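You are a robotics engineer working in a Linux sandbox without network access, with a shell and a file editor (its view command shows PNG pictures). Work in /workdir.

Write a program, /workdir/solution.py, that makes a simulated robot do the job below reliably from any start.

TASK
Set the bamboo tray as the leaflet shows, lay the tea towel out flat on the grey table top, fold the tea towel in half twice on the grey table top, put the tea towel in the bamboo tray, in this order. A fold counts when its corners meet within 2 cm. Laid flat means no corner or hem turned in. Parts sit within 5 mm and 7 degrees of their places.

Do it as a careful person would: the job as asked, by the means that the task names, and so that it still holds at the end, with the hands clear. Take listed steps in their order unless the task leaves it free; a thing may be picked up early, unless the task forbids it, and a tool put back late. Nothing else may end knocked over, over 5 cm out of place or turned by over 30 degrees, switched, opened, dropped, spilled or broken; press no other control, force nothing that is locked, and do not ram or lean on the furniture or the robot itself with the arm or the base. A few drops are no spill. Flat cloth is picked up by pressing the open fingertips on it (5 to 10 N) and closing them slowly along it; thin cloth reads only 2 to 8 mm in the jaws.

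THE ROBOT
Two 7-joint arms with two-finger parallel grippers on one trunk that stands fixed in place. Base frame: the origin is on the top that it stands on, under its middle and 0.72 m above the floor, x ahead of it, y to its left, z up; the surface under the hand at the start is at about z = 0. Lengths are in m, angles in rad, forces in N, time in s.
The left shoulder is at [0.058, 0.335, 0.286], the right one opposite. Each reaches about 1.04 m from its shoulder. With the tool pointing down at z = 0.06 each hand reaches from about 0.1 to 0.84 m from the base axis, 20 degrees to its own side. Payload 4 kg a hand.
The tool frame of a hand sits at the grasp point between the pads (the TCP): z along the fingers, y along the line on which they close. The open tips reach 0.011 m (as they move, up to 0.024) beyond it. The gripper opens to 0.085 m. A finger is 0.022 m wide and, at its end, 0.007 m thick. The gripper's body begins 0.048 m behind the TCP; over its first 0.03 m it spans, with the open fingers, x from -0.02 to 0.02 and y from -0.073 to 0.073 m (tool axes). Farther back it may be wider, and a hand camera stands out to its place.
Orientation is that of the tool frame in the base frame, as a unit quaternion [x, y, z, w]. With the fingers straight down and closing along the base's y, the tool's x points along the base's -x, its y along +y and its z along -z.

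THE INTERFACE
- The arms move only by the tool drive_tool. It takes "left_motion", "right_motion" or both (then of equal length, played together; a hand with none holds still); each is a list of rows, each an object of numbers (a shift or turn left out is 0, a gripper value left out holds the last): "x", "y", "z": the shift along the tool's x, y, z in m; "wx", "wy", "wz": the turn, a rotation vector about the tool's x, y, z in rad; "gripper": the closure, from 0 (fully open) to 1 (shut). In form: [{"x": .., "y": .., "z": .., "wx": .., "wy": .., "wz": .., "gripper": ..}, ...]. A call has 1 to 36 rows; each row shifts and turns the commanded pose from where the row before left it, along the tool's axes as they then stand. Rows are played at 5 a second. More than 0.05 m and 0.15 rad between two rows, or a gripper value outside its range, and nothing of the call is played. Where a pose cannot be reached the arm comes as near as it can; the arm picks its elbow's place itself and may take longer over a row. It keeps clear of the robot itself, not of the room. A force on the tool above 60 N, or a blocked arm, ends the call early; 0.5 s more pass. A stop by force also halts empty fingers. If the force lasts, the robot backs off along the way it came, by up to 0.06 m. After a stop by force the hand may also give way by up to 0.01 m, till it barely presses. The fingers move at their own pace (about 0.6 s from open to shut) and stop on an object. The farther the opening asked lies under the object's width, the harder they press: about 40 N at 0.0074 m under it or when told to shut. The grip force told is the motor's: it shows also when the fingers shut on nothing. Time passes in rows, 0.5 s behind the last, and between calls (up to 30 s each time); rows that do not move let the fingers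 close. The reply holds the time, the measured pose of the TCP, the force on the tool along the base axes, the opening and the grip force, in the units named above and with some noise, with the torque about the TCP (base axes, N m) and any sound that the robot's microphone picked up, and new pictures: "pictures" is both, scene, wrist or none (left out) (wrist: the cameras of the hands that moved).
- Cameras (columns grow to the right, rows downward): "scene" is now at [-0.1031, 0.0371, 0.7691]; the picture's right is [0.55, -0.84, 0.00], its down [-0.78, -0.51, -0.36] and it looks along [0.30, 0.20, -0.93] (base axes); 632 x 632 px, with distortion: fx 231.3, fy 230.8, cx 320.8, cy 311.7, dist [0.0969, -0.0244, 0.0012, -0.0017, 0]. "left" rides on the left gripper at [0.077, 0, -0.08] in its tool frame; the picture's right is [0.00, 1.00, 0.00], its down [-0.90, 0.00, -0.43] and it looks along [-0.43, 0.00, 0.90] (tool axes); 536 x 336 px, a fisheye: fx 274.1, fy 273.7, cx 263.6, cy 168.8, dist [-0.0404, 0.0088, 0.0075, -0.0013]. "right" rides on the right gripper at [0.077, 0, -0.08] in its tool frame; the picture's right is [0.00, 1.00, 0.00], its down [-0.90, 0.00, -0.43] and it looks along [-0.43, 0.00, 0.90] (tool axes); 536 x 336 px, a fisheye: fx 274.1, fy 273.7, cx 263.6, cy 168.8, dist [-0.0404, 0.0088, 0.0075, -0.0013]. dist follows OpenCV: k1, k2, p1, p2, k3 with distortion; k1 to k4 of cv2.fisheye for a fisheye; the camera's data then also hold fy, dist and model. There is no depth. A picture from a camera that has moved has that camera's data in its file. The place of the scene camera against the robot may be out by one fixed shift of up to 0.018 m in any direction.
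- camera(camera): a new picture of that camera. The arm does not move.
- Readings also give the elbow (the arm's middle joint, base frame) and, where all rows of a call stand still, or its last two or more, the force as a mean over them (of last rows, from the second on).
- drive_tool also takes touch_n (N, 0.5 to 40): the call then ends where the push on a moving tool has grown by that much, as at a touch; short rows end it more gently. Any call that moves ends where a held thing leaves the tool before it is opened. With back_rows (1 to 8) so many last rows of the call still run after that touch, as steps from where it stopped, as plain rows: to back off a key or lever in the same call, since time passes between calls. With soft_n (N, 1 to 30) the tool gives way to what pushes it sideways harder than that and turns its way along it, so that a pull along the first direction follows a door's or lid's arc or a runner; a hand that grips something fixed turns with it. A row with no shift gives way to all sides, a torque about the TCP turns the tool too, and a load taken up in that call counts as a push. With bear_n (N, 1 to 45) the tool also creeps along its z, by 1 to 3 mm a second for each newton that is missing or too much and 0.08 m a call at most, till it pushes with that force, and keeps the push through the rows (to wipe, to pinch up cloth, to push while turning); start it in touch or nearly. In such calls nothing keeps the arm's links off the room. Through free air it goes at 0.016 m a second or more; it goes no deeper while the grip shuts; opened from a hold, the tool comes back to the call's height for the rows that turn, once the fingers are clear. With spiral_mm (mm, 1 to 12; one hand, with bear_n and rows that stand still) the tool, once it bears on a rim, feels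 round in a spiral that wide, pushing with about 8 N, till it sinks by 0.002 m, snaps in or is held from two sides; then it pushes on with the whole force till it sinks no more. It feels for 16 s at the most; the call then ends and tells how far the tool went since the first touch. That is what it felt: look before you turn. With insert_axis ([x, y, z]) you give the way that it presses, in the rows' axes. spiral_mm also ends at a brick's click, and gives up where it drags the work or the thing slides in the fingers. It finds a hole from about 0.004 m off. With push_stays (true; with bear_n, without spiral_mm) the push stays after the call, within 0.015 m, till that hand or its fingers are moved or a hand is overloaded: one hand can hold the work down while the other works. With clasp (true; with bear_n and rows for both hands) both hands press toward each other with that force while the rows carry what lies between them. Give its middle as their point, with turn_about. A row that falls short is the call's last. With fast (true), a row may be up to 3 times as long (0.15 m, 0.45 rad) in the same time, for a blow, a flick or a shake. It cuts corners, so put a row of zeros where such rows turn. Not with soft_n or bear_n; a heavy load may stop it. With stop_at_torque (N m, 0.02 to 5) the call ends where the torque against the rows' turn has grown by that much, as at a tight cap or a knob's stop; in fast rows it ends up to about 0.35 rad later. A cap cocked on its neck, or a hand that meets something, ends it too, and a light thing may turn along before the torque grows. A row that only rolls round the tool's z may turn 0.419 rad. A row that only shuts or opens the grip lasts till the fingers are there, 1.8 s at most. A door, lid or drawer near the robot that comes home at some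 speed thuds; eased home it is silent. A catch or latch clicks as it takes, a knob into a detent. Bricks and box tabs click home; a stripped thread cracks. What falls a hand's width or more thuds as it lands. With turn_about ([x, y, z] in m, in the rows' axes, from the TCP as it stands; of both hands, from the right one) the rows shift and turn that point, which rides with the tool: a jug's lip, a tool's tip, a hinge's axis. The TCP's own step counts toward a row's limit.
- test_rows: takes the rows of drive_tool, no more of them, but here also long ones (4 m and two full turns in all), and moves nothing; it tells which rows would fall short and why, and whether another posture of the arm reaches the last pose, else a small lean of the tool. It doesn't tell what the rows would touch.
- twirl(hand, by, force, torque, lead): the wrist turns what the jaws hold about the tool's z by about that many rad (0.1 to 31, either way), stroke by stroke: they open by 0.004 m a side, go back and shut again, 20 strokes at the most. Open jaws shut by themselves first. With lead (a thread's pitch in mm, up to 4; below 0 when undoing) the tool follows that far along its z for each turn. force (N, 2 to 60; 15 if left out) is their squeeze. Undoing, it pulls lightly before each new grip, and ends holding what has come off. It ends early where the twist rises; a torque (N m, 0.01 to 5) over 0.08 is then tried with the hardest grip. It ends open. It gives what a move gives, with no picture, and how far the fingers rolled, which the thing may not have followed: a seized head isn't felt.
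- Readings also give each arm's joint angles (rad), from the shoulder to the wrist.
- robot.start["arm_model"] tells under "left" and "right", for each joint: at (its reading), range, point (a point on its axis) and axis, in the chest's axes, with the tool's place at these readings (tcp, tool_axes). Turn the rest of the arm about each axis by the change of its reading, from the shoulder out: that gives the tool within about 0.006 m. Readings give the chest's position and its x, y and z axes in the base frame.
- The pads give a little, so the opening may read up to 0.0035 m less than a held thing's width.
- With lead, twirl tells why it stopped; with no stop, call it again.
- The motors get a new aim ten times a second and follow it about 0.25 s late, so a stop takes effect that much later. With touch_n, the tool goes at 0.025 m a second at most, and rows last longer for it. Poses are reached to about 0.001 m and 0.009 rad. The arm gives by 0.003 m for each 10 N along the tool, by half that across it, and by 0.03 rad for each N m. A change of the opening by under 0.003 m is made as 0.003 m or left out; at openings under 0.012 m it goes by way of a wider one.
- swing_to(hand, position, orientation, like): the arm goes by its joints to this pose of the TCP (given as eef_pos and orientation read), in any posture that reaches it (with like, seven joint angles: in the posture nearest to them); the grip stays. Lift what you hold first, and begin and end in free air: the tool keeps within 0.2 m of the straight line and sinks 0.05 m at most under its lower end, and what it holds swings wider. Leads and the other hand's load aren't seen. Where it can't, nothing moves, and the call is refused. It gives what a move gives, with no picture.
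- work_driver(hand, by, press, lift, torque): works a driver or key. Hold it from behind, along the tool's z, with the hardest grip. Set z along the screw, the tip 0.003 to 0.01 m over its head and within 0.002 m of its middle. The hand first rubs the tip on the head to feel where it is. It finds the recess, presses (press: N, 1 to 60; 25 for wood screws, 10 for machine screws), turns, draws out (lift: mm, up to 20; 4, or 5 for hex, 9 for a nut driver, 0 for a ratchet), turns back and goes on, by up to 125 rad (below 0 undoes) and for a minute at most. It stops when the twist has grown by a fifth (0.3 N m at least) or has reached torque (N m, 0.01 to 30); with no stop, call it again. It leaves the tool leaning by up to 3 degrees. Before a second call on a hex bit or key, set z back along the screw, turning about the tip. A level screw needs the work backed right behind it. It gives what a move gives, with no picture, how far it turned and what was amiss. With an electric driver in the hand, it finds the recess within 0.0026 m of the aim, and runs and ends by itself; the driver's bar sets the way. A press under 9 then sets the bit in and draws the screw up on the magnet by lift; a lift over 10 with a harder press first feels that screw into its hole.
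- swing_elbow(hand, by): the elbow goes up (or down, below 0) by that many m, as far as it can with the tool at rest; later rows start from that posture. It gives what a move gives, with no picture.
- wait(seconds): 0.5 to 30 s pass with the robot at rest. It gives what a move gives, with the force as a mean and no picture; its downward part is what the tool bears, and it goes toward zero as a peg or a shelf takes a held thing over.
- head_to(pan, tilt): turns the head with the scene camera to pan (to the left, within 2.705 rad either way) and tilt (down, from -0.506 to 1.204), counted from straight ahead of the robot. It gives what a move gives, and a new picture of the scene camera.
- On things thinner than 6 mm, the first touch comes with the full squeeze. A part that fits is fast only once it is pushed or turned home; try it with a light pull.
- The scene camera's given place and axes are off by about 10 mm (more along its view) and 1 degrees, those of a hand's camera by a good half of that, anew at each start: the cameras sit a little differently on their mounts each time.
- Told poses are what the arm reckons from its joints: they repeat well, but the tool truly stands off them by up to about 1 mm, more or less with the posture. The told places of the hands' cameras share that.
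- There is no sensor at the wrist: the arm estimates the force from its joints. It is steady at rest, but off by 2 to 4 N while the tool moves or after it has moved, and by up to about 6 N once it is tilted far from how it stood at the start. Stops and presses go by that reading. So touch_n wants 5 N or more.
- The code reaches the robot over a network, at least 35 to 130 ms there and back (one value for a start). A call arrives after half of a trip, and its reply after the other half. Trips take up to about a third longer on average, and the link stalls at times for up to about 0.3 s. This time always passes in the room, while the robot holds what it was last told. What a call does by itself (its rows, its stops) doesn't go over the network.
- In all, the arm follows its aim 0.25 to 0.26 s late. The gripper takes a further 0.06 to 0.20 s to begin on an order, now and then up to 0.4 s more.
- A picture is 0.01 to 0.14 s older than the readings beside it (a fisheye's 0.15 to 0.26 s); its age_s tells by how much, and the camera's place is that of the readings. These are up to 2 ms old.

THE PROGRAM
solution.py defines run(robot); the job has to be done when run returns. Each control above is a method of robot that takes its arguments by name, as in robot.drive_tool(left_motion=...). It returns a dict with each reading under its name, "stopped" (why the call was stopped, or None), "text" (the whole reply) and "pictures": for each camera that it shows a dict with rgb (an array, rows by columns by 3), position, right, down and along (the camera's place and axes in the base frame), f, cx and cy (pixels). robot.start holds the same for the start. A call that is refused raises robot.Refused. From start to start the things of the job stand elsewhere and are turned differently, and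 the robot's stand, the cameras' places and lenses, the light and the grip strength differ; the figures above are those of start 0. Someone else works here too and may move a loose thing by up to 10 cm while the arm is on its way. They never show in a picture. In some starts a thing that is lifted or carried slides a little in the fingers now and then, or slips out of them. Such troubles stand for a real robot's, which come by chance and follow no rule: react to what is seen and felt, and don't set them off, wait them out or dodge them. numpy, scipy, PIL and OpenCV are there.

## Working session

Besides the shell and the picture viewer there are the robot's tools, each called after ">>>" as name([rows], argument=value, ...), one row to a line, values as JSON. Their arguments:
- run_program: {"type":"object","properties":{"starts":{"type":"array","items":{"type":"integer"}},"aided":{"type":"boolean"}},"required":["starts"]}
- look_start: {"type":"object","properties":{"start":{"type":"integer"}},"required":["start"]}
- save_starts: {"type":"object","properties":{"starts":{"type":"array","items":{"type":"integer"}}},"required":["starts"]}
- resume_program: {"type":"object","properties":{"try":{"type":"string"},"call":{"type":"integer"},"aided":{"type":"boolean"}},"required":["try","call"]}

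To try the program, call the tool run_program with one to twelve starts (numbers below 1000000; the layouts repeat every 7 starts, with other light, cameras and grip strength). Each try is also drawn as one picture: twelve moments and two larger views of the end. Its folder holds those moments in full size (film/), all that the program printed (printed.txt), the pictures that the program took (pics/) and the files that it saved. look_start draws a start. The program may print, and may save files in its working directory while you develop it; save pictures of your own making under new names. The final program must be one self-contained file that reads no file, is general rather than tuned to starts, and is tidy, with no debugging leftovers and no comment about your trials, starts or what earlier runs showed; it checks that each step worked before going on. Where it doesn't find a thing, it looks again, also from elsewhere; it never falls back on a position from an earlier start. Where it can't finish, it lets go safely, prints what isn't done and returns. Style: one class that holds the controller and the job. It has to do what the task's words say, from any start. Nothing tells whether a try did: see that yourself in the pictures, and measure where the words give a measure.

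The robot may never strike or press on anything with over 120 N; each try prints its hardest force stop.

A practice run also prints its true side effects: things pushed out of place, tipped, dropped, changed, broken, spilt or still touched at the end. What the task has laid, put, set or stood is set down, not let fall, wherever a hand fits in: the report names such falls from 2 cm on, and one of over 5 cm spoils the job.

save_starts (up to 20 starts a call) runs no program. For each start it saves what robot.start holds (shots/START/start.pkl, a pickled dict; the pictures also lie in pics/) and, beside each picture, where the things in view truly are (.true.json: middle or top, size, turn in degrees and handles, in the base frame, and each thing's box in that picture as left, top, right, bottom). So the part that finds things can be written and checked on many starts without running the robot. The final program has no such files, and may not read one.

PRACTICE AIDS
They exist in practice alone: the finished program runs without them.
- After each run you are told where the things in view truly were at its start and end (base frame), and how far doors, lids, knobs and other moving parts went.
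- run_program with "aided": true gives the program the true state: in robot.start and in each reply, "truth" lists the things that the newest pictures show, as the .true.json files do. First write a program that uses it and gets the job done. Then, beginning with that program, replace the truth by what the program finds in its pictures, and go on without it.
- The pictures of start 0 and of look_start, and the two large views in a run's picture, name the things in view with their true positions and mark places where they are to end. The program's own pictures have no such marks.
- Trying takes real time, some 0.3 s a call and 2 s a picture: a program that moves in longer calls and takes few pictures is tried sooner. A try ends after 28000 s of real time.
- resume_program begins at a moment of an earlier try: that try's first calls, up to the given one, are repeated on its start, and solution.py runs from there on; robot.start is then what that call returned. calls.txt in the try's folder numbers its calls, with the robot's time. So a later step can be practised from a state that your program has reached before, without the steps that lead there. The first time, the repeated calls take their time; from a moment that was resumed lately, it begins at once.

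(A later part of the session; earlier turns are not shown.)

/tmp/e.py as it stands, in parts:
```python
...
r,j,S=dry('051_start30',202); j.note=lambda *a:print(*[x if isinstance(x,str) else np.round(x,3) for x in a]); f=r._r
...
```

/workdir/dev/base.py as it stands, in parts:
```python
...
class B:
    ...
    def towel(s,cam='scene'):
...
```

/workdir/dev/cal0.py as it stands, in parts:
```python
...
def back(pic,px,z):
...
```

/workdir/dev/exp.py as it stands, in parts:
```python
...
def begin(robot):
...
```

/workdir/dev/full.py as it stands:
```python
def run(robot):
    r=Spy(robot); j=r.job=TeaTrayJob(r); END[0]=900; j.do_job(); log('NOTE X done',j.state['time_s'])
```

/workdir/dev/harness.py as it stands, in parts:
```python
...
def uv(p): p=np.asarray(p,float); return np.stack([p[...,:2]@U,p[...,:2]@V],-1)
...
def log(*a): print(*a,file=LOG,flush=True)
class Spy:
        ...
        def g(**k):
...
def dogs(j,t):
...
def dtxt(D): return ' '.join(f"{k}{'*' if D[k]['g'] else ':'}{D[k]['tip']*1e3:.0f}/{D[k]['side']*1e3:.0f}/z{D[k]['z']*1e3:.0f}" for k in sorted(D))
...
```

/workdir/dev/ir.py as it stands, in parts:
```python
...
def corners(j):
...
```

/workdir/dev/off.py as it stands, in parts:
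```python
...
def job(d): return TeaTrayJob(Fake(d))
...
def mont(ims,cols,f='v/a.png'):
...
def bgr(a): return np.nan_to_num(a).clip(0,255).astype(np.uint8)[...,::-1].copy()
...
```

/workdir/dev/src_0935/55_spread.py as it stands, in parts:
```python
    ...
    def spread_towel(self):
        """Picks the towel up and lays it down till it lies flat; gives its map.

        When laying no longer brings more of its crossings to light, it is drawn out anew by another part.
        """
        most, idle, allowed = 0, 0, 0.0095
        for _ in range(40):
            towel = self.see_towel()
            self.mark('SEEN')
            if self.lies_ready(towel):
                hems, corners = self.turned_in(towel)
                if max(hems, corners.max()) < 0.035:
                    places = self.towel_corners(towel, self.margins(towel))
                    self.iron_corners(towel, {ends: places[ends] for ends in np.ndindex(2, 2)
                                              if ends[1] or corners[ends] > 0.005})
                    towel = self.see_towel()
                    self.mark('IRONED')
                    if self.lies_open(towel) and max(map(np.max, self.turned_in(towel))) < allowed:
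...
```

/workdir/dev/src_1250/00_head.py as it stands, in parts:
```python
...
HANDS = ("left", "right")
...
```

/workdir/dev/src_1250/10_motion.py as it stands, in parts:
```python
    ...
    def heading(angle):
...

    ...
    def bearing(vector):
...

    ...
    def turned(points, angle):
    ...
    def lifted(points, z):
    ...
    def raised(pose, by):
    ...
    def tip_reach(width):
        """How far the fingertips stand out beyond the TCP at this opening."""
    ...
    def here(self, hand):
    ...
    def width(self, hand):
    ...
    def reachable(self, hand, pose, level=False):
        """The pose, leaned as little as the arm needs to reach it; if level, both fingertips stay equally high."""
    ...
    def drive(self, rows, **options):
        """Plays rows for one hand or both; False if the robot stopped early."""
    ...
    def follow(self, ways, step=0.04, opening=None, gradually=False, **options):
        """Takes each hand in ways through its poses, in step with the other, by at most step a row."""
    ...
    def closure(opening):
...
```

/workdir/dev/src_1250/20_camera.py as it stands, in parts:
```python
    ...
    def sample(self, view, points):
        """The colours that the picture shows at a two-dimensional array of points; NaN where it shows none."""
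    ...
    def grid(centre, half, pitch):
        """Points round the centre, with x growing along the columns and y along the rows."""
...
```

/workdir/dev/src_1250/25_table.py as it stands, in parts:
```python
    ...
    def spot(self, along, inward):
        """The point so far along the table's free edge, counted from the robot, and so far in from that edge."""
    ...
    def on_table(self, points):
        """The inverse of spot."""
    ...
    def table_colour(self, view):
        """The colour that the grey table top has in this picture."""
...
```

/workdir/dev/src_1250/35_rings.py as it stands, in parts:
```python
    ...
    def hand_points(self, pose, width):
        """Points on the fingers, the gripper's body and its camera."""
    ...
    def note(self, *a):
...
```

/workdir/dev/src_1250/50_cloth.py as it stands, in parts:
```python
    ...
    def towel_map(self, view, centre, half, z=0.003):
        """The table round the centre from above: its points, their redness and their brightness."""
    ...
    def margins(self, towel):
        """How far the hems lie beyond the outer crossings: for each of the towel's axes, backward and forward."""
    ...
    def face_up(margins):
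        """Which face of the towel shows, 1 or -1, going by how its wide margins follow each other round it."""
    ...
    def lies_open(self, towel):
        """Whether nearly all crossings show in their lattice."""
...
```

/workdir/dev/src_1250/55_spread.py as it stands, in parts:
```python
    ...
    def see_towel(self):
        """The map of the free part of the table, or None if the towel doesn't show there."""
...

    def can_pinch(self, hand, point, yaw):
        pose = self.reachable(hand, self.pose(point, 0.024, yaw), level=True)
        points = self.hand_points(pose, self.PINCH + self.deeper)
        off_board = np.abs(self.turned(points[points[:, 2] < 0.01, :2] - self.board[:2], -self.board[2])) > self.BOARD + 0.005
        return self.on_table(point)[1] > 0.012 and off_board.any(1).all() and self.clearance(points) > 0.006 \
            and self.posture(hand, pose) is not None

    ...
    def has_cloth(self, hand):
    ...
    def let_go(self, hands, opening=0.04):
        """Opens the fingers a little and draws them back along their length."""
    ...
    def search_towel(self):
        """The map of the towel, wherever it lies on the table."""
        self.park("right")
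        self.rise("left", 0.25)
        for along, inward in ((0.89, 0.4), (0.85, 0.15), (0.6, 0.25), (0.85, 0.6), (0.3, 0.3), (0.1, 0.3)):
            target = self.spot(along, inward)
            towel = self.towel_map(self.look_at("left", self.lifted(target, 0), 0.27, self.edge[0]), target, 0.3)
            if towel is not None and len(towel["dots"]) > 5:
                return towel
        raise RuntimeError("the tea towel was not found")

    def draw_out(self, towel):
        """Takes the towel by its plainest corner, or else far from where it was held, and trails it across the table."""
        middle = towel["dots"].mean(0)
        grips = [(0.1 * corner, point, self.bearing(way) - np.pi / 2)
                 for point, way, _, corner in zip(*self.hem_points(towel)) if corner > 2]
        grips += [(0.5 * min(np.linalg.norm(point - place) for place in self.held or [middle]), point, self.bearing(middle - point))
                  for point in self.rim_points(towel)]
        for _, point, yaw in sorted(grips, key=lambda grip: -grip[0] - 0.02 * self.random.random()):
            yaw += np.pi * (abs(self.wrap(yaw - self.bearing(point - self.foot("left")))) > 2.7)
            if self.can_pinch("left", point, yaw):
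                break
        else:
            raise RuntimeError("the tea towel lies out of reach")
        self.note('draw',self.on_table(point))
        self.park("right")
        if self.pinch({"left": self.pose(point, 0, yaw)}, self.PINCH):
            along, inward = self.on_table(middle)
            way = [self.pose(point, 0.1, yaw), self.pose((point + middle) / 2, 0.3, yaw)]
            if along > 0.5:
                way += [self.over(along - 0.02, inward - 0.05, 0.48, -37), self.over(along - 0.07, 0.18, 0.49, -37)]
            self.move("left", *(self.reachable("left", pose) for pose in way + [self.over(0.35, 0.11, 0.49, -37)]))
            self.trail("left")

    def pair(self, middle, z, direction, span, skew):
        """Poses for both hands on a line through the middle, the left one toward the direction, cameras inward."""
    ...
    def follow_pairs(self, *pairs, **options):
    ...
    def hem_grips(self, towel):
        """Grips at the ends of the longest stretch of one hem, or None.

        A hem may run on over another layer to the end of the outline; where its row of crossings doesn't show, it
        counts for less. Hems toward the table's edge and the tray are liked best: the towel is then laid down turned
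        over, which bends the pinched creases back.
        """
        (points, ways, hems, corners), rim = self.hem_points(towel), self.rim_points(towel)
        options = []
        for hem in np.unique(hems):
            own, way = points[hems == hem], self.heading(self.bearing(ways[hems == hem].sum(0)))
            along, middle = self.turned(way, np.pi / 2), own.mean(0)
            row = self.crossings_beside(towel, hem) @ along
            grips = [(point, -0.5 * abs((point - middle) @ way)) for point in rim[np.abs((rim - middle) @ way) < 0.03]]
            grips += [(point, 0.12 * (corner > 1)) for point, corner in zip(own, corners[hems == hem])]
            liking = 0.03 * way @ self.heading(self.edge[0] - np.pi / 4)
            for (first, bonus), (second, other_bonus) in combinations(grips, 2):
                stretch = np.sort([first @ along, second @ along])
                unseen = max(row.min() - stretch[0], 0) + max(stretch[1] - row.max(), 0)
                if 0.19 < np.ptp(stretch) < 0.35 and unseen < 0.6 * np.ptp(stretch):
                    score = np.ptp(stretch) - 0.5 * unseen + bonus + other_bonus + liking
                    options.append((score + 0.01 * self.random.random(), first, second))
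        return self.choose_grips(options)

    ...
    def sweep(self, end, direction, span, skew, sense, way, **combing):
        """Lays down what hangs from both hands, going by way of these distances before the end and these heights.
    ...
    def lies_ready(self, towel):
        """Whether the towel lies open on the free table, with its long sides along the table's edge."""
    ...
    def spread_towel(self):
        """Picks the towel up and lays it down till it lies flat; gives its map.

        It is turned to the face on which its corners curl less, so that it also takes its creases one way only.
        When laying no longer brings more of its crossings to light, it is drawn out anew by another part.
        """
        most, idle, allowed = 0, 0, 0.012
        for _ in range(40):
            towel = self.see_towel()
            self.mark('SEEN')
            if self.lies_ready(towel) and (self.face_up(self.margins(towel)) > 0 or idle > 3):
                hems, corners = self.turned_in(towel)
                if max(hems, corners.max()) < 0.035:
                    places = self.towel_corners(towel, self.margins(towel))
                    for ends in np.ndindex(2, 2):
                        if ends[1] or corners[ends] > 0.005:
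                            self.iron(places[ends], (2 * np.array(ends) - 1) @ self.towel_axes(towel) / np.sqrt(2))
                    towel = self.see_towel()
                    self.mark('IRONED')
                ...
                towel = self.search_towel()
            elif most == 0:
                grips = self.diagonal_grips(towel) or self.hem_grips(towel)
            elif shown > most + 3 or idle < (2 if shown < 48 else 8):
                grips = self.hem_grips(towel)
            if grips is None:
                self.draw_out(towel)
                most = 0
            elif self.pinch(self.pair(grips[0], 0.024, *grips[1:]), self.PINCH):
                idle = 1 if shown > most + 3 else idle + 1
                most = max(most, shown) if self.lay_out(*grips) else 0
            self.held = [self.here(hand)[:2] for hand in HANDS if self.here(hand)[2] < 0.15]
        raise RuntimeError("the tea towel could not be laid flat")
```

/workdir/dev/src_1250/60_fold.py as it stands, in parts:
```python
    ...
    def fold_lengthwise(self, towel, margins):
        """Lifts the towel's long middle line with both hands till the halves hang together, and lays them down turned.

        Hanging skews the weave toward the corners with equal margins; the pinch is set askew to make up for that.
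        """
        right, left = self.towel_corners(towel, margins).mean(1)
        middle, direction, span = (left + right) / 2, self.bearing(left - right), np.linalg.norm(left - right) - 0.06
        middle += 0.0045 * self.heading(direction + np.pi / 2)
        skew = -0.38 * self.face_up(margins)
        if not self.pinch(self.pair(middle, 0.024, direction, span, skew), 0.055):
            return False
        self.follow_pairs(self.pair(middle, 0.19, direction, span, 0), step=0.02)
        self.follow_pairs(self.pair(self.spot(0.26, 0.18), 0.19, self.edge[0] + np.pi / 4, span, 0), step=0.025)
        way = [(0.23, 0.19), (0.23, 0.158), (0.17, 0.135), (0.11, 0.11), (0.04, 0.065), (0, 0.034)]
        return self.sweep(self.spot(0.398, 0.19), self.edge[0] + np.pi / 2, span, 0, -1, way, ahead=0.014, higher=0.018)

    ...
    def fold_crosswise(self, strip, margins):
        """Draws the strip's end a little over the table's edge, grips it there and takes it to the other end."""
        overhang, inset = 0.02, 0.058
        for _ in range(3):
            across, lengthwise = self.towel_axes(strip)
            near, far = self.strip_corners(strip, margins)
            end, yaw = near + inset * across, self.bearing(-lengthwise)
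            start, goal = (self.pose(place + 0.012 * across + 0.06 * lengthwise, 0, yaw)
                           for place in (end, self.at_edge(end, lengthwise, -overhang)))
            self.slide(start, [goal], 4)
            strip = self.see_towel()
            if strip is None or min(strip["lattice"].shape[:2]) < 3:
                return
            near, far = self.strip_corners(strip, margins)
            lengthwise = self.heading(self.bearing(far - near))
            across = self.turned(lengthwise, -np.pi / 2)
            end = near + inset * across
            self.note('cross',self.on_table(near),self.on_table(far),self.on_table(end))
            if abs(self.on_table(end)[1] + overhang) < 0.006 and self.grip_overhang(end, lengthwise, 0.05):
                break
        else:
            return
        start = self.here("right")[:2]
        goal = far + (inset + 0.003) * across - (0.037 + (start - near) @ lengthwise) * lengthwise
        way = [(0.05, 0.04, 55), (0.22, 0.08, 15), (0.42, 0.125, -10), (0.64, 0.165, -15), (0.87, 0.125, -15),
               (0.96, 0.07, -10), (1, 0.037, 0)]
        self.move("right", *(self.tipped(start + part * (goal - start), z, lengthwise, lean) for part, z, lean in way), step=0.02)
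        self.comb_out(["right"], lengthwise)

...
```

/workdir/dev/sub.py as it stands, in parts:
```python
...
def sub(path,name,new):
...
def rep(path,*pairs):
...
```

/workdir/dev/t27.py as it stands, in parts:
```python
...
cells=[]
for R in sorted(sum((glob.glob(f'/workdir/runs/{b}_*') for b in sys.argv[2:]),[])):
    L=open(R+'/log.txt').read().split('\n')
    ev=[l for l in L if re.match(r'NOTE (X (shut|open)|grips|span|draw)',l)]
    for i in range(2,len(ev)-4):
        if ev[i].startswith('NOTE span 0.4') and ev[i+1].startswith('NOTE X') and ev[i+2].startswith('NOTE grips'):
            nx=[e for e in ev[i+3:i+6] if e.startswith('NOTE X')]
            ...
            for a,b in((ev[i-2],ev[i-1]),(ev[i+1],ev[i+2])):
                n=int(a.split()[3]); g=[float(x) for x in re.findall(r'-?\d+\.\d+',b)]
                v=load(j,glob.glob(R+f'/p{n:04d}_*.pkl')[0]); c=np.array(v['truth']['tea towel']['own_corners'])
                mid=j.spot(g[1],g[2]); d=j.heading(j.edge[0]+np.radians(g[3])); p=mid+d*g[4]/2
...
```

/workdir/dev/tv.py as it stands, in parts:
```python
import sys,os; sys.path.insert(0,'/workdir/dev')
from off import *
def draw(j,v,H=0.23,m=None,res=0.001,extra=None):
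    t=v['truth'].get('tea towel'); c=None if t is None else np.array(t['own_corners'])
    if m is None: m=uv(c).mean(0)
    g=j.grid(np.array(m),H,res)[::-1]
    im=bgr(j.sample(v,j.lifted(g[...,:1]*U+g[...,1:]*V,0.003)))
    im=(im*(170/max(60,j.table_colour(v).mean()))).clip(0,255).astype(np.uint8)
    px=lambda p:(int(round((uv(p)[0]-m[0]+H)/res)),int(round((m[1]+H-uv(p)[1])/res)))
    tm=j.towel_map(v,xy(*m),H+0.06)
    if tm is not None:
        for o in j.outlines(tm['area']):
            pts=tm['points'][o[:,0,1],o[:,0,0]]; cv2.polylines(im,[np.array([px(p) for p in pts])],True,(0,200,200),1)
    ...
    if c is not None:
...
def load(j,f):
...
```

```bash
cd /workdir; python3 - <<'E'
import sys; sys.path.insert(0,'dev')
from sub import *
p='src/55_spread.py'
sub(p,'pinch','''
    def pinch(self, poses, openings):
        """Presses the open fingertips on the cloth and closes them slowly along it.

        False if a hand has none; the next pinch is then wider, and farther in from the hem.
        """
        def at(*heights):
            return {hand: [self.reachable(hand, self.pose(pose, z, pose[3]), level=z < 0.1) for z in heights]
                    for hand, pose in poses.items()}

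        def jaws(*parts):
            return {hand: [{"gripper": self.closure(part * (opening + self.deeper))} for part in parts]
                    for hand, opening in zip(poses, openings)}

        widest = max(openings) + self.deeper
        self.drive(jaws(1))
        self.follow(at(0.2, 0.07, 0.038))
        self.follow(at(self.tip_reach(widest) + 0.004), step=0.004, touch_n=5)
        self.drive(jaws(1, 1, *np.linspace(1, 0, 1 + round(widest / 0.0095)), 0), bear_n=8)
        self.follow({hand: [self.raised(self.here(hand), 0.008)] for hand in poses})
        caught = all(self.has_cloth(hand) for hand in poses)
        self.deeper = 0.0 if caught else min(self.deeper + 0.008, 0.024)
        if not caught:
            self.let_go(list(poses))
        return caught

    def straddle(self, towel, pose):
        """The place and the opening for a pinch; at a narrow tip of the towel both fingers come down beside it."""
        along, across = self.turned(towel["points"][towel["area"]] - pose[:2], -pose[3]).T
        across = across[(np.abs(along) < 0.008) & (np.abs(across) < 0.07)]
        if len(across) == 0 or np.ptp(across) > 0.055:
            return pose, self.PINCH
        shift = (across.min() + across.max()) / 2 * self.heading(pose[3] + np.pi / 2)
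        return self.pose(pose[:2] + shift, 0, pose[3]), max(self.PINCH, np.ptp(across) + 0.014)
''')
rep(p,'self.pose(point, 0, yaw)}, self.PINCH):','self.pose(point, 0, yaw)}, [self.PINCH]):')
rep('src/60_fold.py','span, skew), 0.055):','span, skew), [0.055, 0.055]):')
E
cat > dev/t28.py <<'E'
import sys,re; sys.path.insert(0,'/workdir/dev')
from tv import *
cells=[]
for R in sorted(sum((glob.glob(f'/workdir/runs/{b}_*') for b in sys.argv[2:]),[])):
    L=open(R+'/log.txt').read().split('\n')
    ev=[l for l in L if re.match(r'NOTE (X (shut|open)|grips|span|draw)',l)]
    for i in range(2,len(ev)-4):
        if ev[i].startswith('NOTE span 0.4') and ev[i+1].startswith('NOTE X') and ev[i+2].startswith('NOTE grips'):
            nx=[e for e in ev[i+3:i+6] if e.startswith('NOTE X')]
            if not nx: break
            out=nx[0].split(); j=job(R); j.note=lambda *a:None; ims=[]; txt=''
            for a,b in((ev[i-2],ev[i-1]),(ev[i+1],ev[i+2])):
                n=int(a.split()[3]); g=[float(x) for x in re.findall(r'-?\d+\.\d+',b)]
                v=load(j,glob.glob(R+f'/p{n:04d}_*.pkl')[0]); c=np.array(v['truth']['tea towel']['own_corners'])
                mid=j.spot(g[1],g[2]); d=j.heading(j.edge[0]+np.radians(g[3])); p=mid+d*g[4]/2
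                H,res=0.06,0.0008; m=uv(p)-[0,0.015]; G=j.grid(m,H,res)[::-1]; im=bgr(j.sample(v,j.lifted(G[...,:1]*U+G[...,1:]*V,0.005))); im=(im*(150/max(60,j.table_colour(v).mean()))).clip(0,255).astype(np.uint8)
                px=lambda p:(int(round((uv(p)[0]-m[0]+H)/res)),int(round((m[1]+H-uv(p)[1])/res)))
                for k,q in enumerate(c): cv2.circle(im,px(q),3,[(0,0,255),(0,160,0),(255,0,0),(0,0,0)][k],-1)
                nn=j.turned(d,np.pi/2); tm=j.towel_map(v,j.spot(0.31,0.2),0.34)
                ps,op=j.straddle(tm,j.pose(p,0,j.bearing(-d))); p=ps[:2]
                for s in(-1,1): cv2.line(im,px(p+s*op/2*nn+0.011*d),px(p+s*op/2*nn-0.011*d),(255,255,0),2)
                ims.append(im)
            im=np.vstack(ims); ok=out[2]=='open'
            cv2.putText(im,R.split('start')[1]+' '+('OK' if ok else out[4]),(2,12),0,0.45,(0,120,0) if ok else (0,0,255),2)
            cells.append((ok,im))
            break
mont([c[1] for c in sorted(cells,key=lambda c:c[0])],int(sys.argv[1]))
E
./mk.sh dev/full.py; python3 dev/t28.py 12 062 066
```

```text
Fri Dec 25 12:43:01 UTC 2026
```

View /workdir/v/a.png

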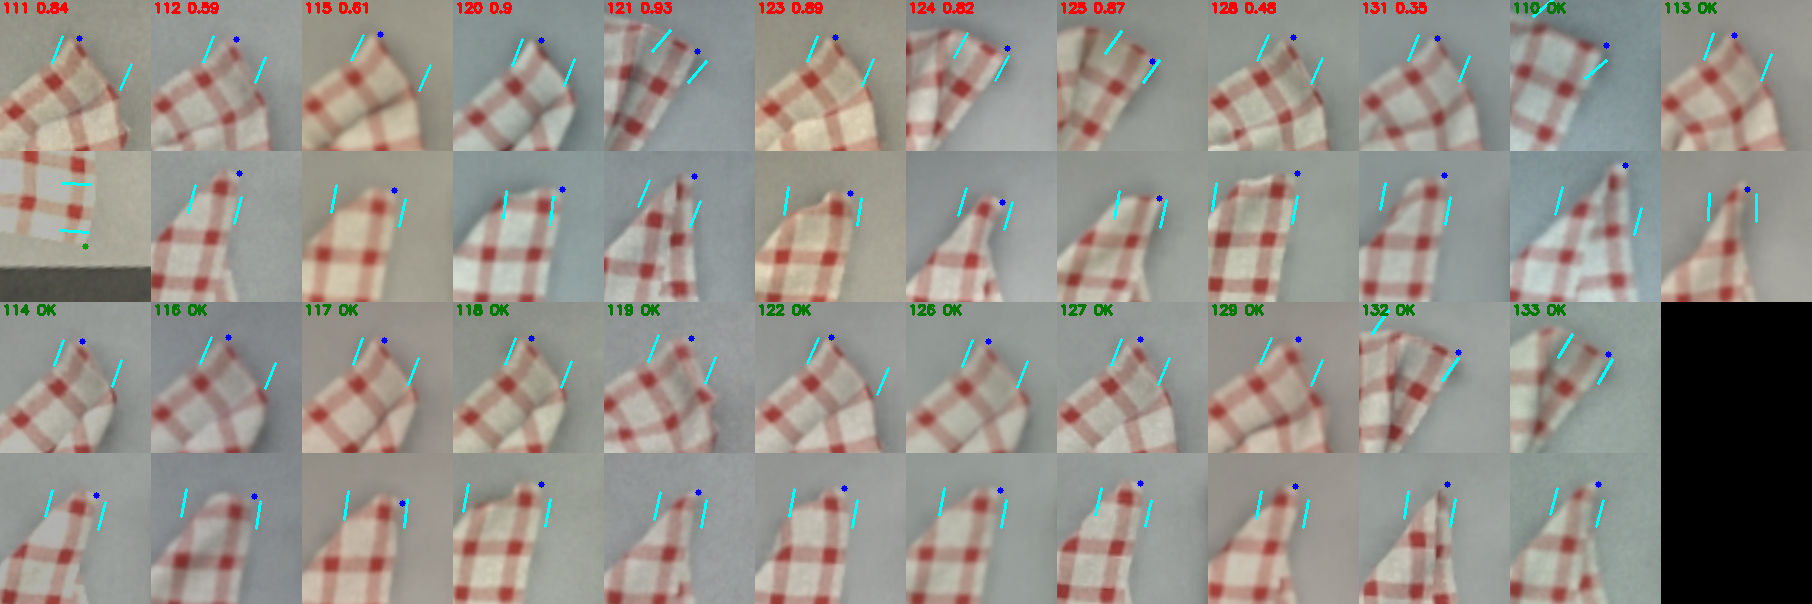

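```bash
cd /workdir; python3 - <<'E'
import sys; sys.path.insert(0,'dev')
from sub import *
p='src/55_spread.py'
rep(p,'def can_pinch(self, hand, point, yaw):','def can_pinch(self, hand, point, yaw, opening=PINCH):','self.hand_points(pose, self.PINCH + self.deeper)','self.hand_points(pose, opening + self.deeper)')
sub(p,'straddle','''
    def straddle(self, towel, hand, pose):
        """The place and the opening for a pinch; at a narrow tip of the towel both fingers come down beside it."""
        along, across = self.turned(towel["points"][towel["area"]] - pose[:2], -pose[3]).T
        across = across[(np.abs(along) < 0.008) & (np.abs(across) < 0.07)]
        if len(across) > 0 and np.ptp(across) < 0.058:
            point = pose[:2] + (across.min() + across.max()) / 2 * self.heading(pose[3] + np.pi / 2)
            opening = max(self.PINCH, np.ptp(across) + 0.014)
            self.note('straddle',hand,opening)
            if self.can_pinch(hand, point, pose[3], opening):
                return self.pose(point, 0, pose[3]), opening
        return pose, self.PINCH
''')
sub(p,'lay_out','''
    def lay_out(self, middle, direction, span, skew, backward):
        """Lifts the pinched towel with both hands, pulls it taut between them and lays it down behind them.

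        Held by a hem, it is drawn in over the table's edge, which combs out the low hem, or else backward to the edge.
        False if it has ended up trailing from one hand.
        """
        centre, slant = self.spot(0.283, 0.198), self.edge[0] + np.pi / 4
        self.follow_pairs(self.pair(middle, 0.12, direction, span - 0.006, skew),
                          self.pair((middle + centre) / 2, 0.28, (direction + slant) / 2, span - 0.006, skew),
                          self.pair(centre, 0.39, slant, span - 0.006, skew))
        if all(self.has_cloth(hand) for hand in HANDS):
            self.follow_pairs(self.pair(centre, 0.39, slant, 0.43, skew), step=0.0013, touch_n=5)
        span = np.linalg.norm(self.here("left")[:2] - self.here("right")[:2]) - 0.005
        self.note('span',span,self.width('left'),self.width('right'),backward)
        if span > 0.35:
            return self.sweep(centre, slant, span, skew, 1,
                              [(0.25, 0.39), (0.25, 0.27), (0.17, 0.21), (0.085, 0.135), (0.04, 0.085), (0, 0.034)])
        along, inward, z = min(0.308, 0.466 - span / 2), 0.32, 0.225
        if span < 0.275:
            along, inward, z = max(0.305, 0.435 - span / 2), 0.37, 0.305
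        elif backward:
            return self.sweep(self.spot(along, 0.055), self.edge[0], span, skew, -1,
                              [(0.34, 0.35), (0.34, 0.3), (0.29, 0.235), (0.2, 0.19), (0.06, 0.075), (0, 0.036)])
        return self.sweep(self.spot(along, inward), self.edge[0], span, skew, 1,
                          [(inward + 0.05, 0.39), (inward + 0.05, z), (inward - 0.11, z), (0.06, 0.075), (0, 0.036)])

    def lay_anew(self, towel, grips, first):
        """Pinches the towel at these grips and lays it out; None if the pinch has missed.

        A towel that is nearly open keeps its face up, since turning it over creases its corners.
        """
        middle, direction = grips[:2]
        poses = self.pair(middle, 0.024, *grips[1:])
        pinches = [(pose, self.PINCH) if first else self.straddle(towel, hand, pose) for hand, pose in poses.items()]
        if not self.pinch(dict(zip(HANDS, (pose for pose, _ in pinches))), [opening for _, opening in pinches]):
            return None
        lies_beyond = (towel["dots"].mean(0) - middle) @ self.heading(direction + np.pi / 2) > 0
        return self.lay_out(*grips, backward=lies_beyond and len(towel["dots"]) >= 48)
''')
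rep(p,'''            elif self.pinch(self.pair(grips[0], 0.024, *grips[1:]), self.PINCH):
                idle = 1 if shown > most + 3 else idle + 1
                most = max(most, shown) if self.lay_out(*grips) else 0
''','''            elif (laid := self.lay_anew(towel, grips, most == 0)) is not None:
                idle = 1 if shown > most + 3 else idle + 1
                most = max(most, shown) if laid else 0
''')
E
python3 --version; cat dev/ir.py > /tmp/b.py; cat >> /tmp/b.py <<'E'
def run(robot):
    r,j=begin(robot); j.held=[]
    for k in range(2):
        t=j.see_towel(); print('seen',j.lies_open(t),r.truth['tea towel']['lies_open'],j.lies_open(t) and (dtxt(dogs(j,t)),j.face_up(j.margins(t)),j.lies_ready(t)))
        g=j.hem_grips(t); print(j.on_table(g[0]),np.degrees(g[1]-j.edge[0]),g[2]); print(j.lay_anew(t,g,False))
    t=j.see_towel(); print('seen',j.lies_open(t),r.truth['tea towel']['lies_open'],j.lies_open(t) and (dtxt(dogs(j,t)),j.face_up(j.margins(t)),j.lies_ready(t)))
E
./mkr.sh < /tmp/b.py
```

```text
Python 3.13.15
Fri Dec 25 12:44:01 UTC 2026
```

>>> resume_program(try="066_start124", call=283, aided=true)

```text
start 124: the program ran to its end; ended at 654 s after 40 calls; force stops 0; side effects: none; picture: runs/069_start124/film.png
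truly, at the start (base frame, m): brewing cup middle [0.388, 0.118, 0.037], turned 35.0 degrees; steel infuser middle [0.258, 0.025, 0.032], turned 35.0 degrees; china lid middle [0.379, 0.01, 0.021], turned 35.0 degrees; tasting bowl middle [0.306, -0.042, 0.027], turned 35.0 degrees; sample jar middle [0.446, 0.054, 0.032], turned 35.0 degrees; sand timer middle [0.32, 0.075, 0.042], turned 35.0 degrees; tea towel middle [0.588, 0.655, 0.017], its own corners [[0.648, 0.542, 0.001], [0.746, 0.611, 0.001], [0.558, 0.821, 0.001], [0.446, 0.727, 0.001]], 43% lying open; grey table top top [0.235, 0.289, 0.0], turned -135.0 degrees; bamboo tray top [0.589, 0.309, 0.006], turned 45.0 degrees; short parts board middle [0.346, 0.039, 0.003], turned 35.0 degrees; tasting leaflet middle [0.223, 0.575, 0.133], turned 53.0 degrees; bamboo tray middle [0.56, 0.338, 0.012], turned 45.0 degrees
truly, at the end (base frame, m): brewing cup middle [0.412, 0.354, 0.037], turned 64.0 degrees; steel infuser middle [0.412, 0.353, 0.052], turned 84.0 degrees; china lid middle [0.413, 0.353, 0.086], turned 65.0 degrees; tasting bowl middle [0.469, 0.41, 0.027], turned 64.0 degrees; sample jar middle [0.517, 0.458, 0.032], turned 64.0 degrees; sand timer middle [0.555, 0.495, 0.042], turned 64.0 degrees; tea towel middle [0.36, 0.07, 0.002], its own corners [[0.339, -0.164, 0.001], [0.176, 0.023, 0.015], [0.384, 0.291, 0.014], [0.553, 0.096, 0.001]], 98% lying open; grey table top top [0.235, 0.289, 0.0], turned -135.0 degrees; bamboo tray top [0.589, 0.309, 0.006], turned 45.0 degrees; bamboo tray middle [0.56, 0.338, 0.012], turned 45.0 degrees; tasting leaflet middle [0.223, 0.575, 0.133], turned 53.0 degrees
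seen True 0.99 ('0:-3/2/z1 1:29/-6/z15 2:5/5/z15 3:10/4/z1', np.float64(1.0), np.True_)
[0.29677525 0.10001589] 1.2728665233227745 0.30932085127940784
True
seen True 1.0 ('0:-1/0/z1 1:30/-7/z15 2:4/4/z14 3:8/4/z1', np.float64(1.0), np.True_)
[0.30731713 0.04713563] -3.200942525605911 0.3132458242103888
True
seen True 0.98 ('0:2/1/z1 1:29/-7/z15 2:4/3/z14 3:26/1/z1', np.float64(1.0), np.True_)
```

```bash
cd /workdir; cut -c1-230 runs/069_start124/log.txt | sed -n 1,32p | sed -E 's/ q\[[^]]*\]//g; s/ F\[[^]]*\]//g'; ls runs/069_start124/*.pkl; python3 dev/t18.py 3 0.24 0.0009 069_124:3 069_124:21 069_124:39
```

```text
1 drive_tool t550/2  r[0.3544, -0.1626, 0.3854] w0.0853 
2 drive_tool t551/3  r[0.3565, -0.1617, 0.385] w0.0853 
3 wait t552/4 {'seconds': 0.5} 
4 camera right towel [[0.121, -0.281, 0.001], [0.147, -0.031, 0.015], [0.486, -0.008, 0.015], [0.465, -0.275, 0.001]] 0.99 0.018
NOTE ready [[0.1244, 0.4745], [0.1312, 0.4866]] [[0.0817, 0.0827], [0.3559, 0.3602]]
NOTE grips 0.5629 [0.2968, 0.1] 1.2729 0.3093
5 drive_tool t554/8  l[0.6797, -0.0214, 0.3288] w0.0381 r[0.3565, -0.1618, 0.3851] w0.0375 
6 drive_tool t560/14  l[0.453, -0.2599, 0.0375] w0.0381 r[0.1404, -0.2663, 0.0384] w0.0375 
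7 drive_tool t562/17 {'touch_n': 5} l[0.4515, -0.2589, 0.0265] w0.0381 r[0.1413, -0.2653, 0.0266] w0.0375 
8 drive_tool t570/40 {'bear_n': 8} l[0.4515, -0.2599, 0.0258] w0.0031 r[0.1426, -0.2647, 0.0256] w0.0028 
9 drive_tool t570/42  l[0.4518, -0.2586, 0.0295] w0.0028 r[0.1416, -0.2656, 0.0297] w0.0028 
10 drive_tool t573/54  l[0.3892, -0.0564, 0.3902] w0.0028 r[0.1773, -0.2698, 0.3904] w0.0028 
11 drive_tool t576/63 {'touch_n': 5} l[0.397, -0.0491, 0.3902] w0.0028 r[0.1689, -0.2775, 0.3904] w0.0028 stopped in r
NOTE span 0.3178 0.0028 0.0028 1.0
12 drive_tool t584/87  l[0.4676, -0.3071, 0.0351] w0.0028 r[0.146, -0.3101, 0.0362] w0.0028 
13 drive_tool t586/91  l[0.4685, -0.3058, 0.0354] w0.0301 r[0.1454, -0.3094, 0.0357] w0.0295 
14 drive_tool t587/94  l[0.4675, -0.3403, 0.0359] w0.0301 r[0.1458, -0.3424, 0.0356] w0.0295 
15 drive_tool t589/97 {'bear_n': 8} l[0.4679, -0.3405, 0.0251] w0.0301 r[0.1457, -0.3416, 0.0249] w0.0301 
16 drive_tool t591/99  l[0.4682, -0.3378, 0.0827] w0.0301 r[0.1457, -0.3427, 0.0825] w0.0295 
17 drive_tool t597/105  l[0.681, -0.0227, 0.3284] w0.0853 
18 swing_to t600/107  l[0.6804, -0.0228, 0.3304] w0.0853 
19 drive_tool t601/108  r[0.1452, -0.3426, 0.1503] w0.0295 
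20 drive_tool t604/110  r[0.3566, -0.161, 0.3848] w0.0853 
21 wait t605/111 {'seconds': 0.5} 
22 camera right towel [[0.129, -0.344, 0.001], [0.159, -0.094, 0.015], [0.494, -0.07, 0.014], [0.477, -0.341, 0.001]] 1.0 0.018
NOTE ready [[0.1299, 0.4857], [0.1439, 0.4947]] [[0.0184, 0.0181], [0.2942, 0.2981]]
NOTE grips 0.4483 [0.3073, 0.0471] -3.2009 0.3132
23 drive_tool t607/114  l[0.6804, -0.0226, 0.3301] w0.0375 r[0.3567, -0.1614, 0.3843] w0.0384 
24 drive_tool t614/119  l[0.4643, -0.3247, 0.0381] w0.0375 r[0.1497, -0.3058, 0.0372] w0.0384 
25 drive_tool t615/121 {'touch_n': 5} l[0.4634, -0.3231, 0.0249] w0.0375 r[0.1508, -0.3057, 0.0266] w0.0384 
26 drive_tool t622/145 {'bear_n': 8} l[0.4633, -0.3237, 0.0257] w0.0081 r[0.1526, -0.3056, 0.0256] w0.0025 
27 drive_tool t624/149  l[0.4629, -0.3235, 0.0315] w0.0028 r[0.1511, -0.3057, 0.0304] w0.0019 
runs/069_start124/p0004_right.pkl
runs/069_start124/p0022_right.pkl
runs/069_start124/p0039_right.pkl
runs/069_start124/start.pklTraceback (most recent call last):
  File "/workdir/dev/t18.py", line 7, in <module>
    v=load(j,glob.glob(R+f'/p{int(n):04d}_*.pkl')[0]); c=np.array(v['truth']['tea towel']['own_corners']); H,res=float(sys.argv[2]),float(sys.argv[3]); m=uv(np.array(v['truth']['tea towel']['centre']))
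             ~~~~~~~~~~~~~~~~~~~~~~~~~~~~~~~~~~~~^^^
IndexError: list index out of range
```

```bash
cd /workdir; python3 dev/t18.py 3 0.24 0.0009 069_124:4 069_124:22 069_124:39
```

```text
(no output)
```

View /workdir/v/a.png

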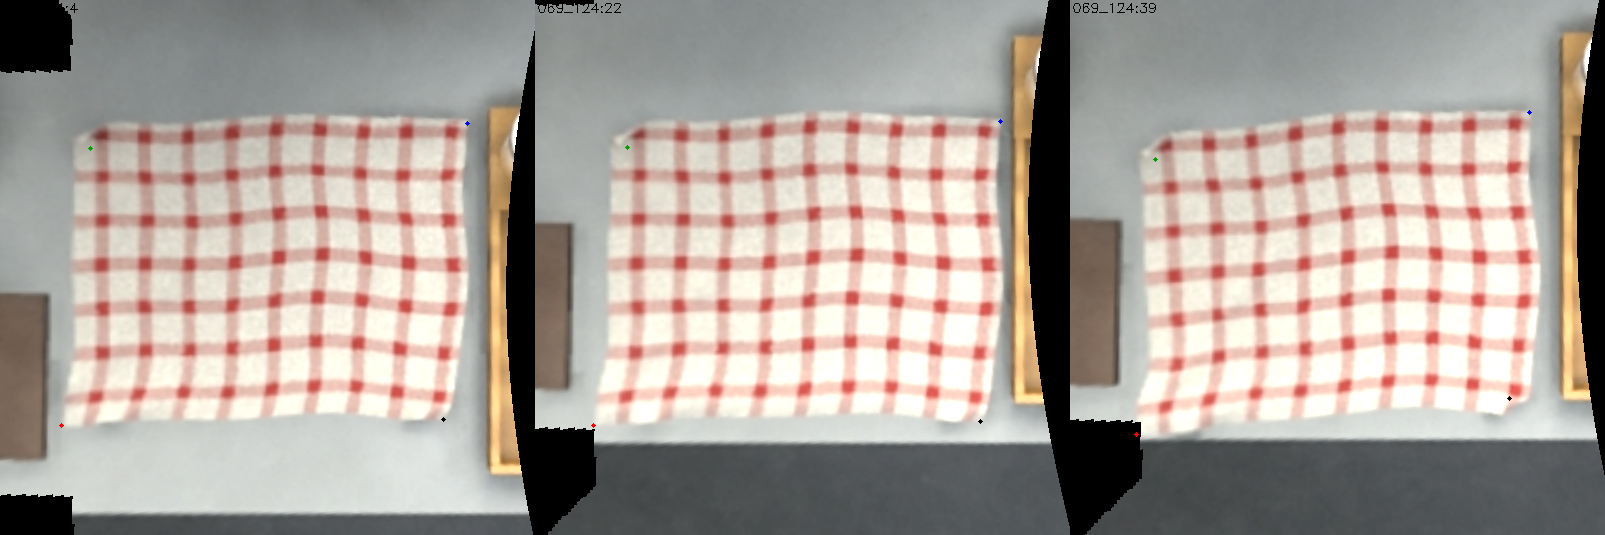

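```bash
cd /workdir; python3 - <<'E'
import sys; sys.path.insert(0,'dev')
from sub import *
p='src/55_spread.py'
rep(p,'self.spot(along, 0.055)','self.spot(along, 0.07)','[(0.34, 0.35), (0.34, 0.3), (0.29, 0.235), (0.2, 0.19)','[(0.33, 0.35), (0.33, 0.3), (0.28, 0.235), (0.2, 0.19)',
 'if self.lies_ready(towel) and (self.face_up(self.margins(towel)) > 0 or idle > 3):','if self.lies_ready(towel):',
 '''        It is turned to the face on which its corners curl less, so that it also takes its creases one way only.
''','',
 '''counts for less. Hems toward the table's edge and the tray are liked best: the towel is then laid down turned
        over, which bends the pinched creases back.''','''counts for less. Hems toward the table's edge and the tray are liked best.''')
rep('src/60_fold.py','''        middle += 0.0045 * self.heading(direction + np.pi / 2)
''','''        middle, direction = middle + 0.0057 * self.heading(direction + np.pi / 2), direction + 0.008
''','(inset + 0.003) * across - (0.037','(inset - 0.0015) * across - (0.035')
E
./mk.sh dev/full.py
```

```text
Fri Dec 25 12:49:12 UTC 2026
```

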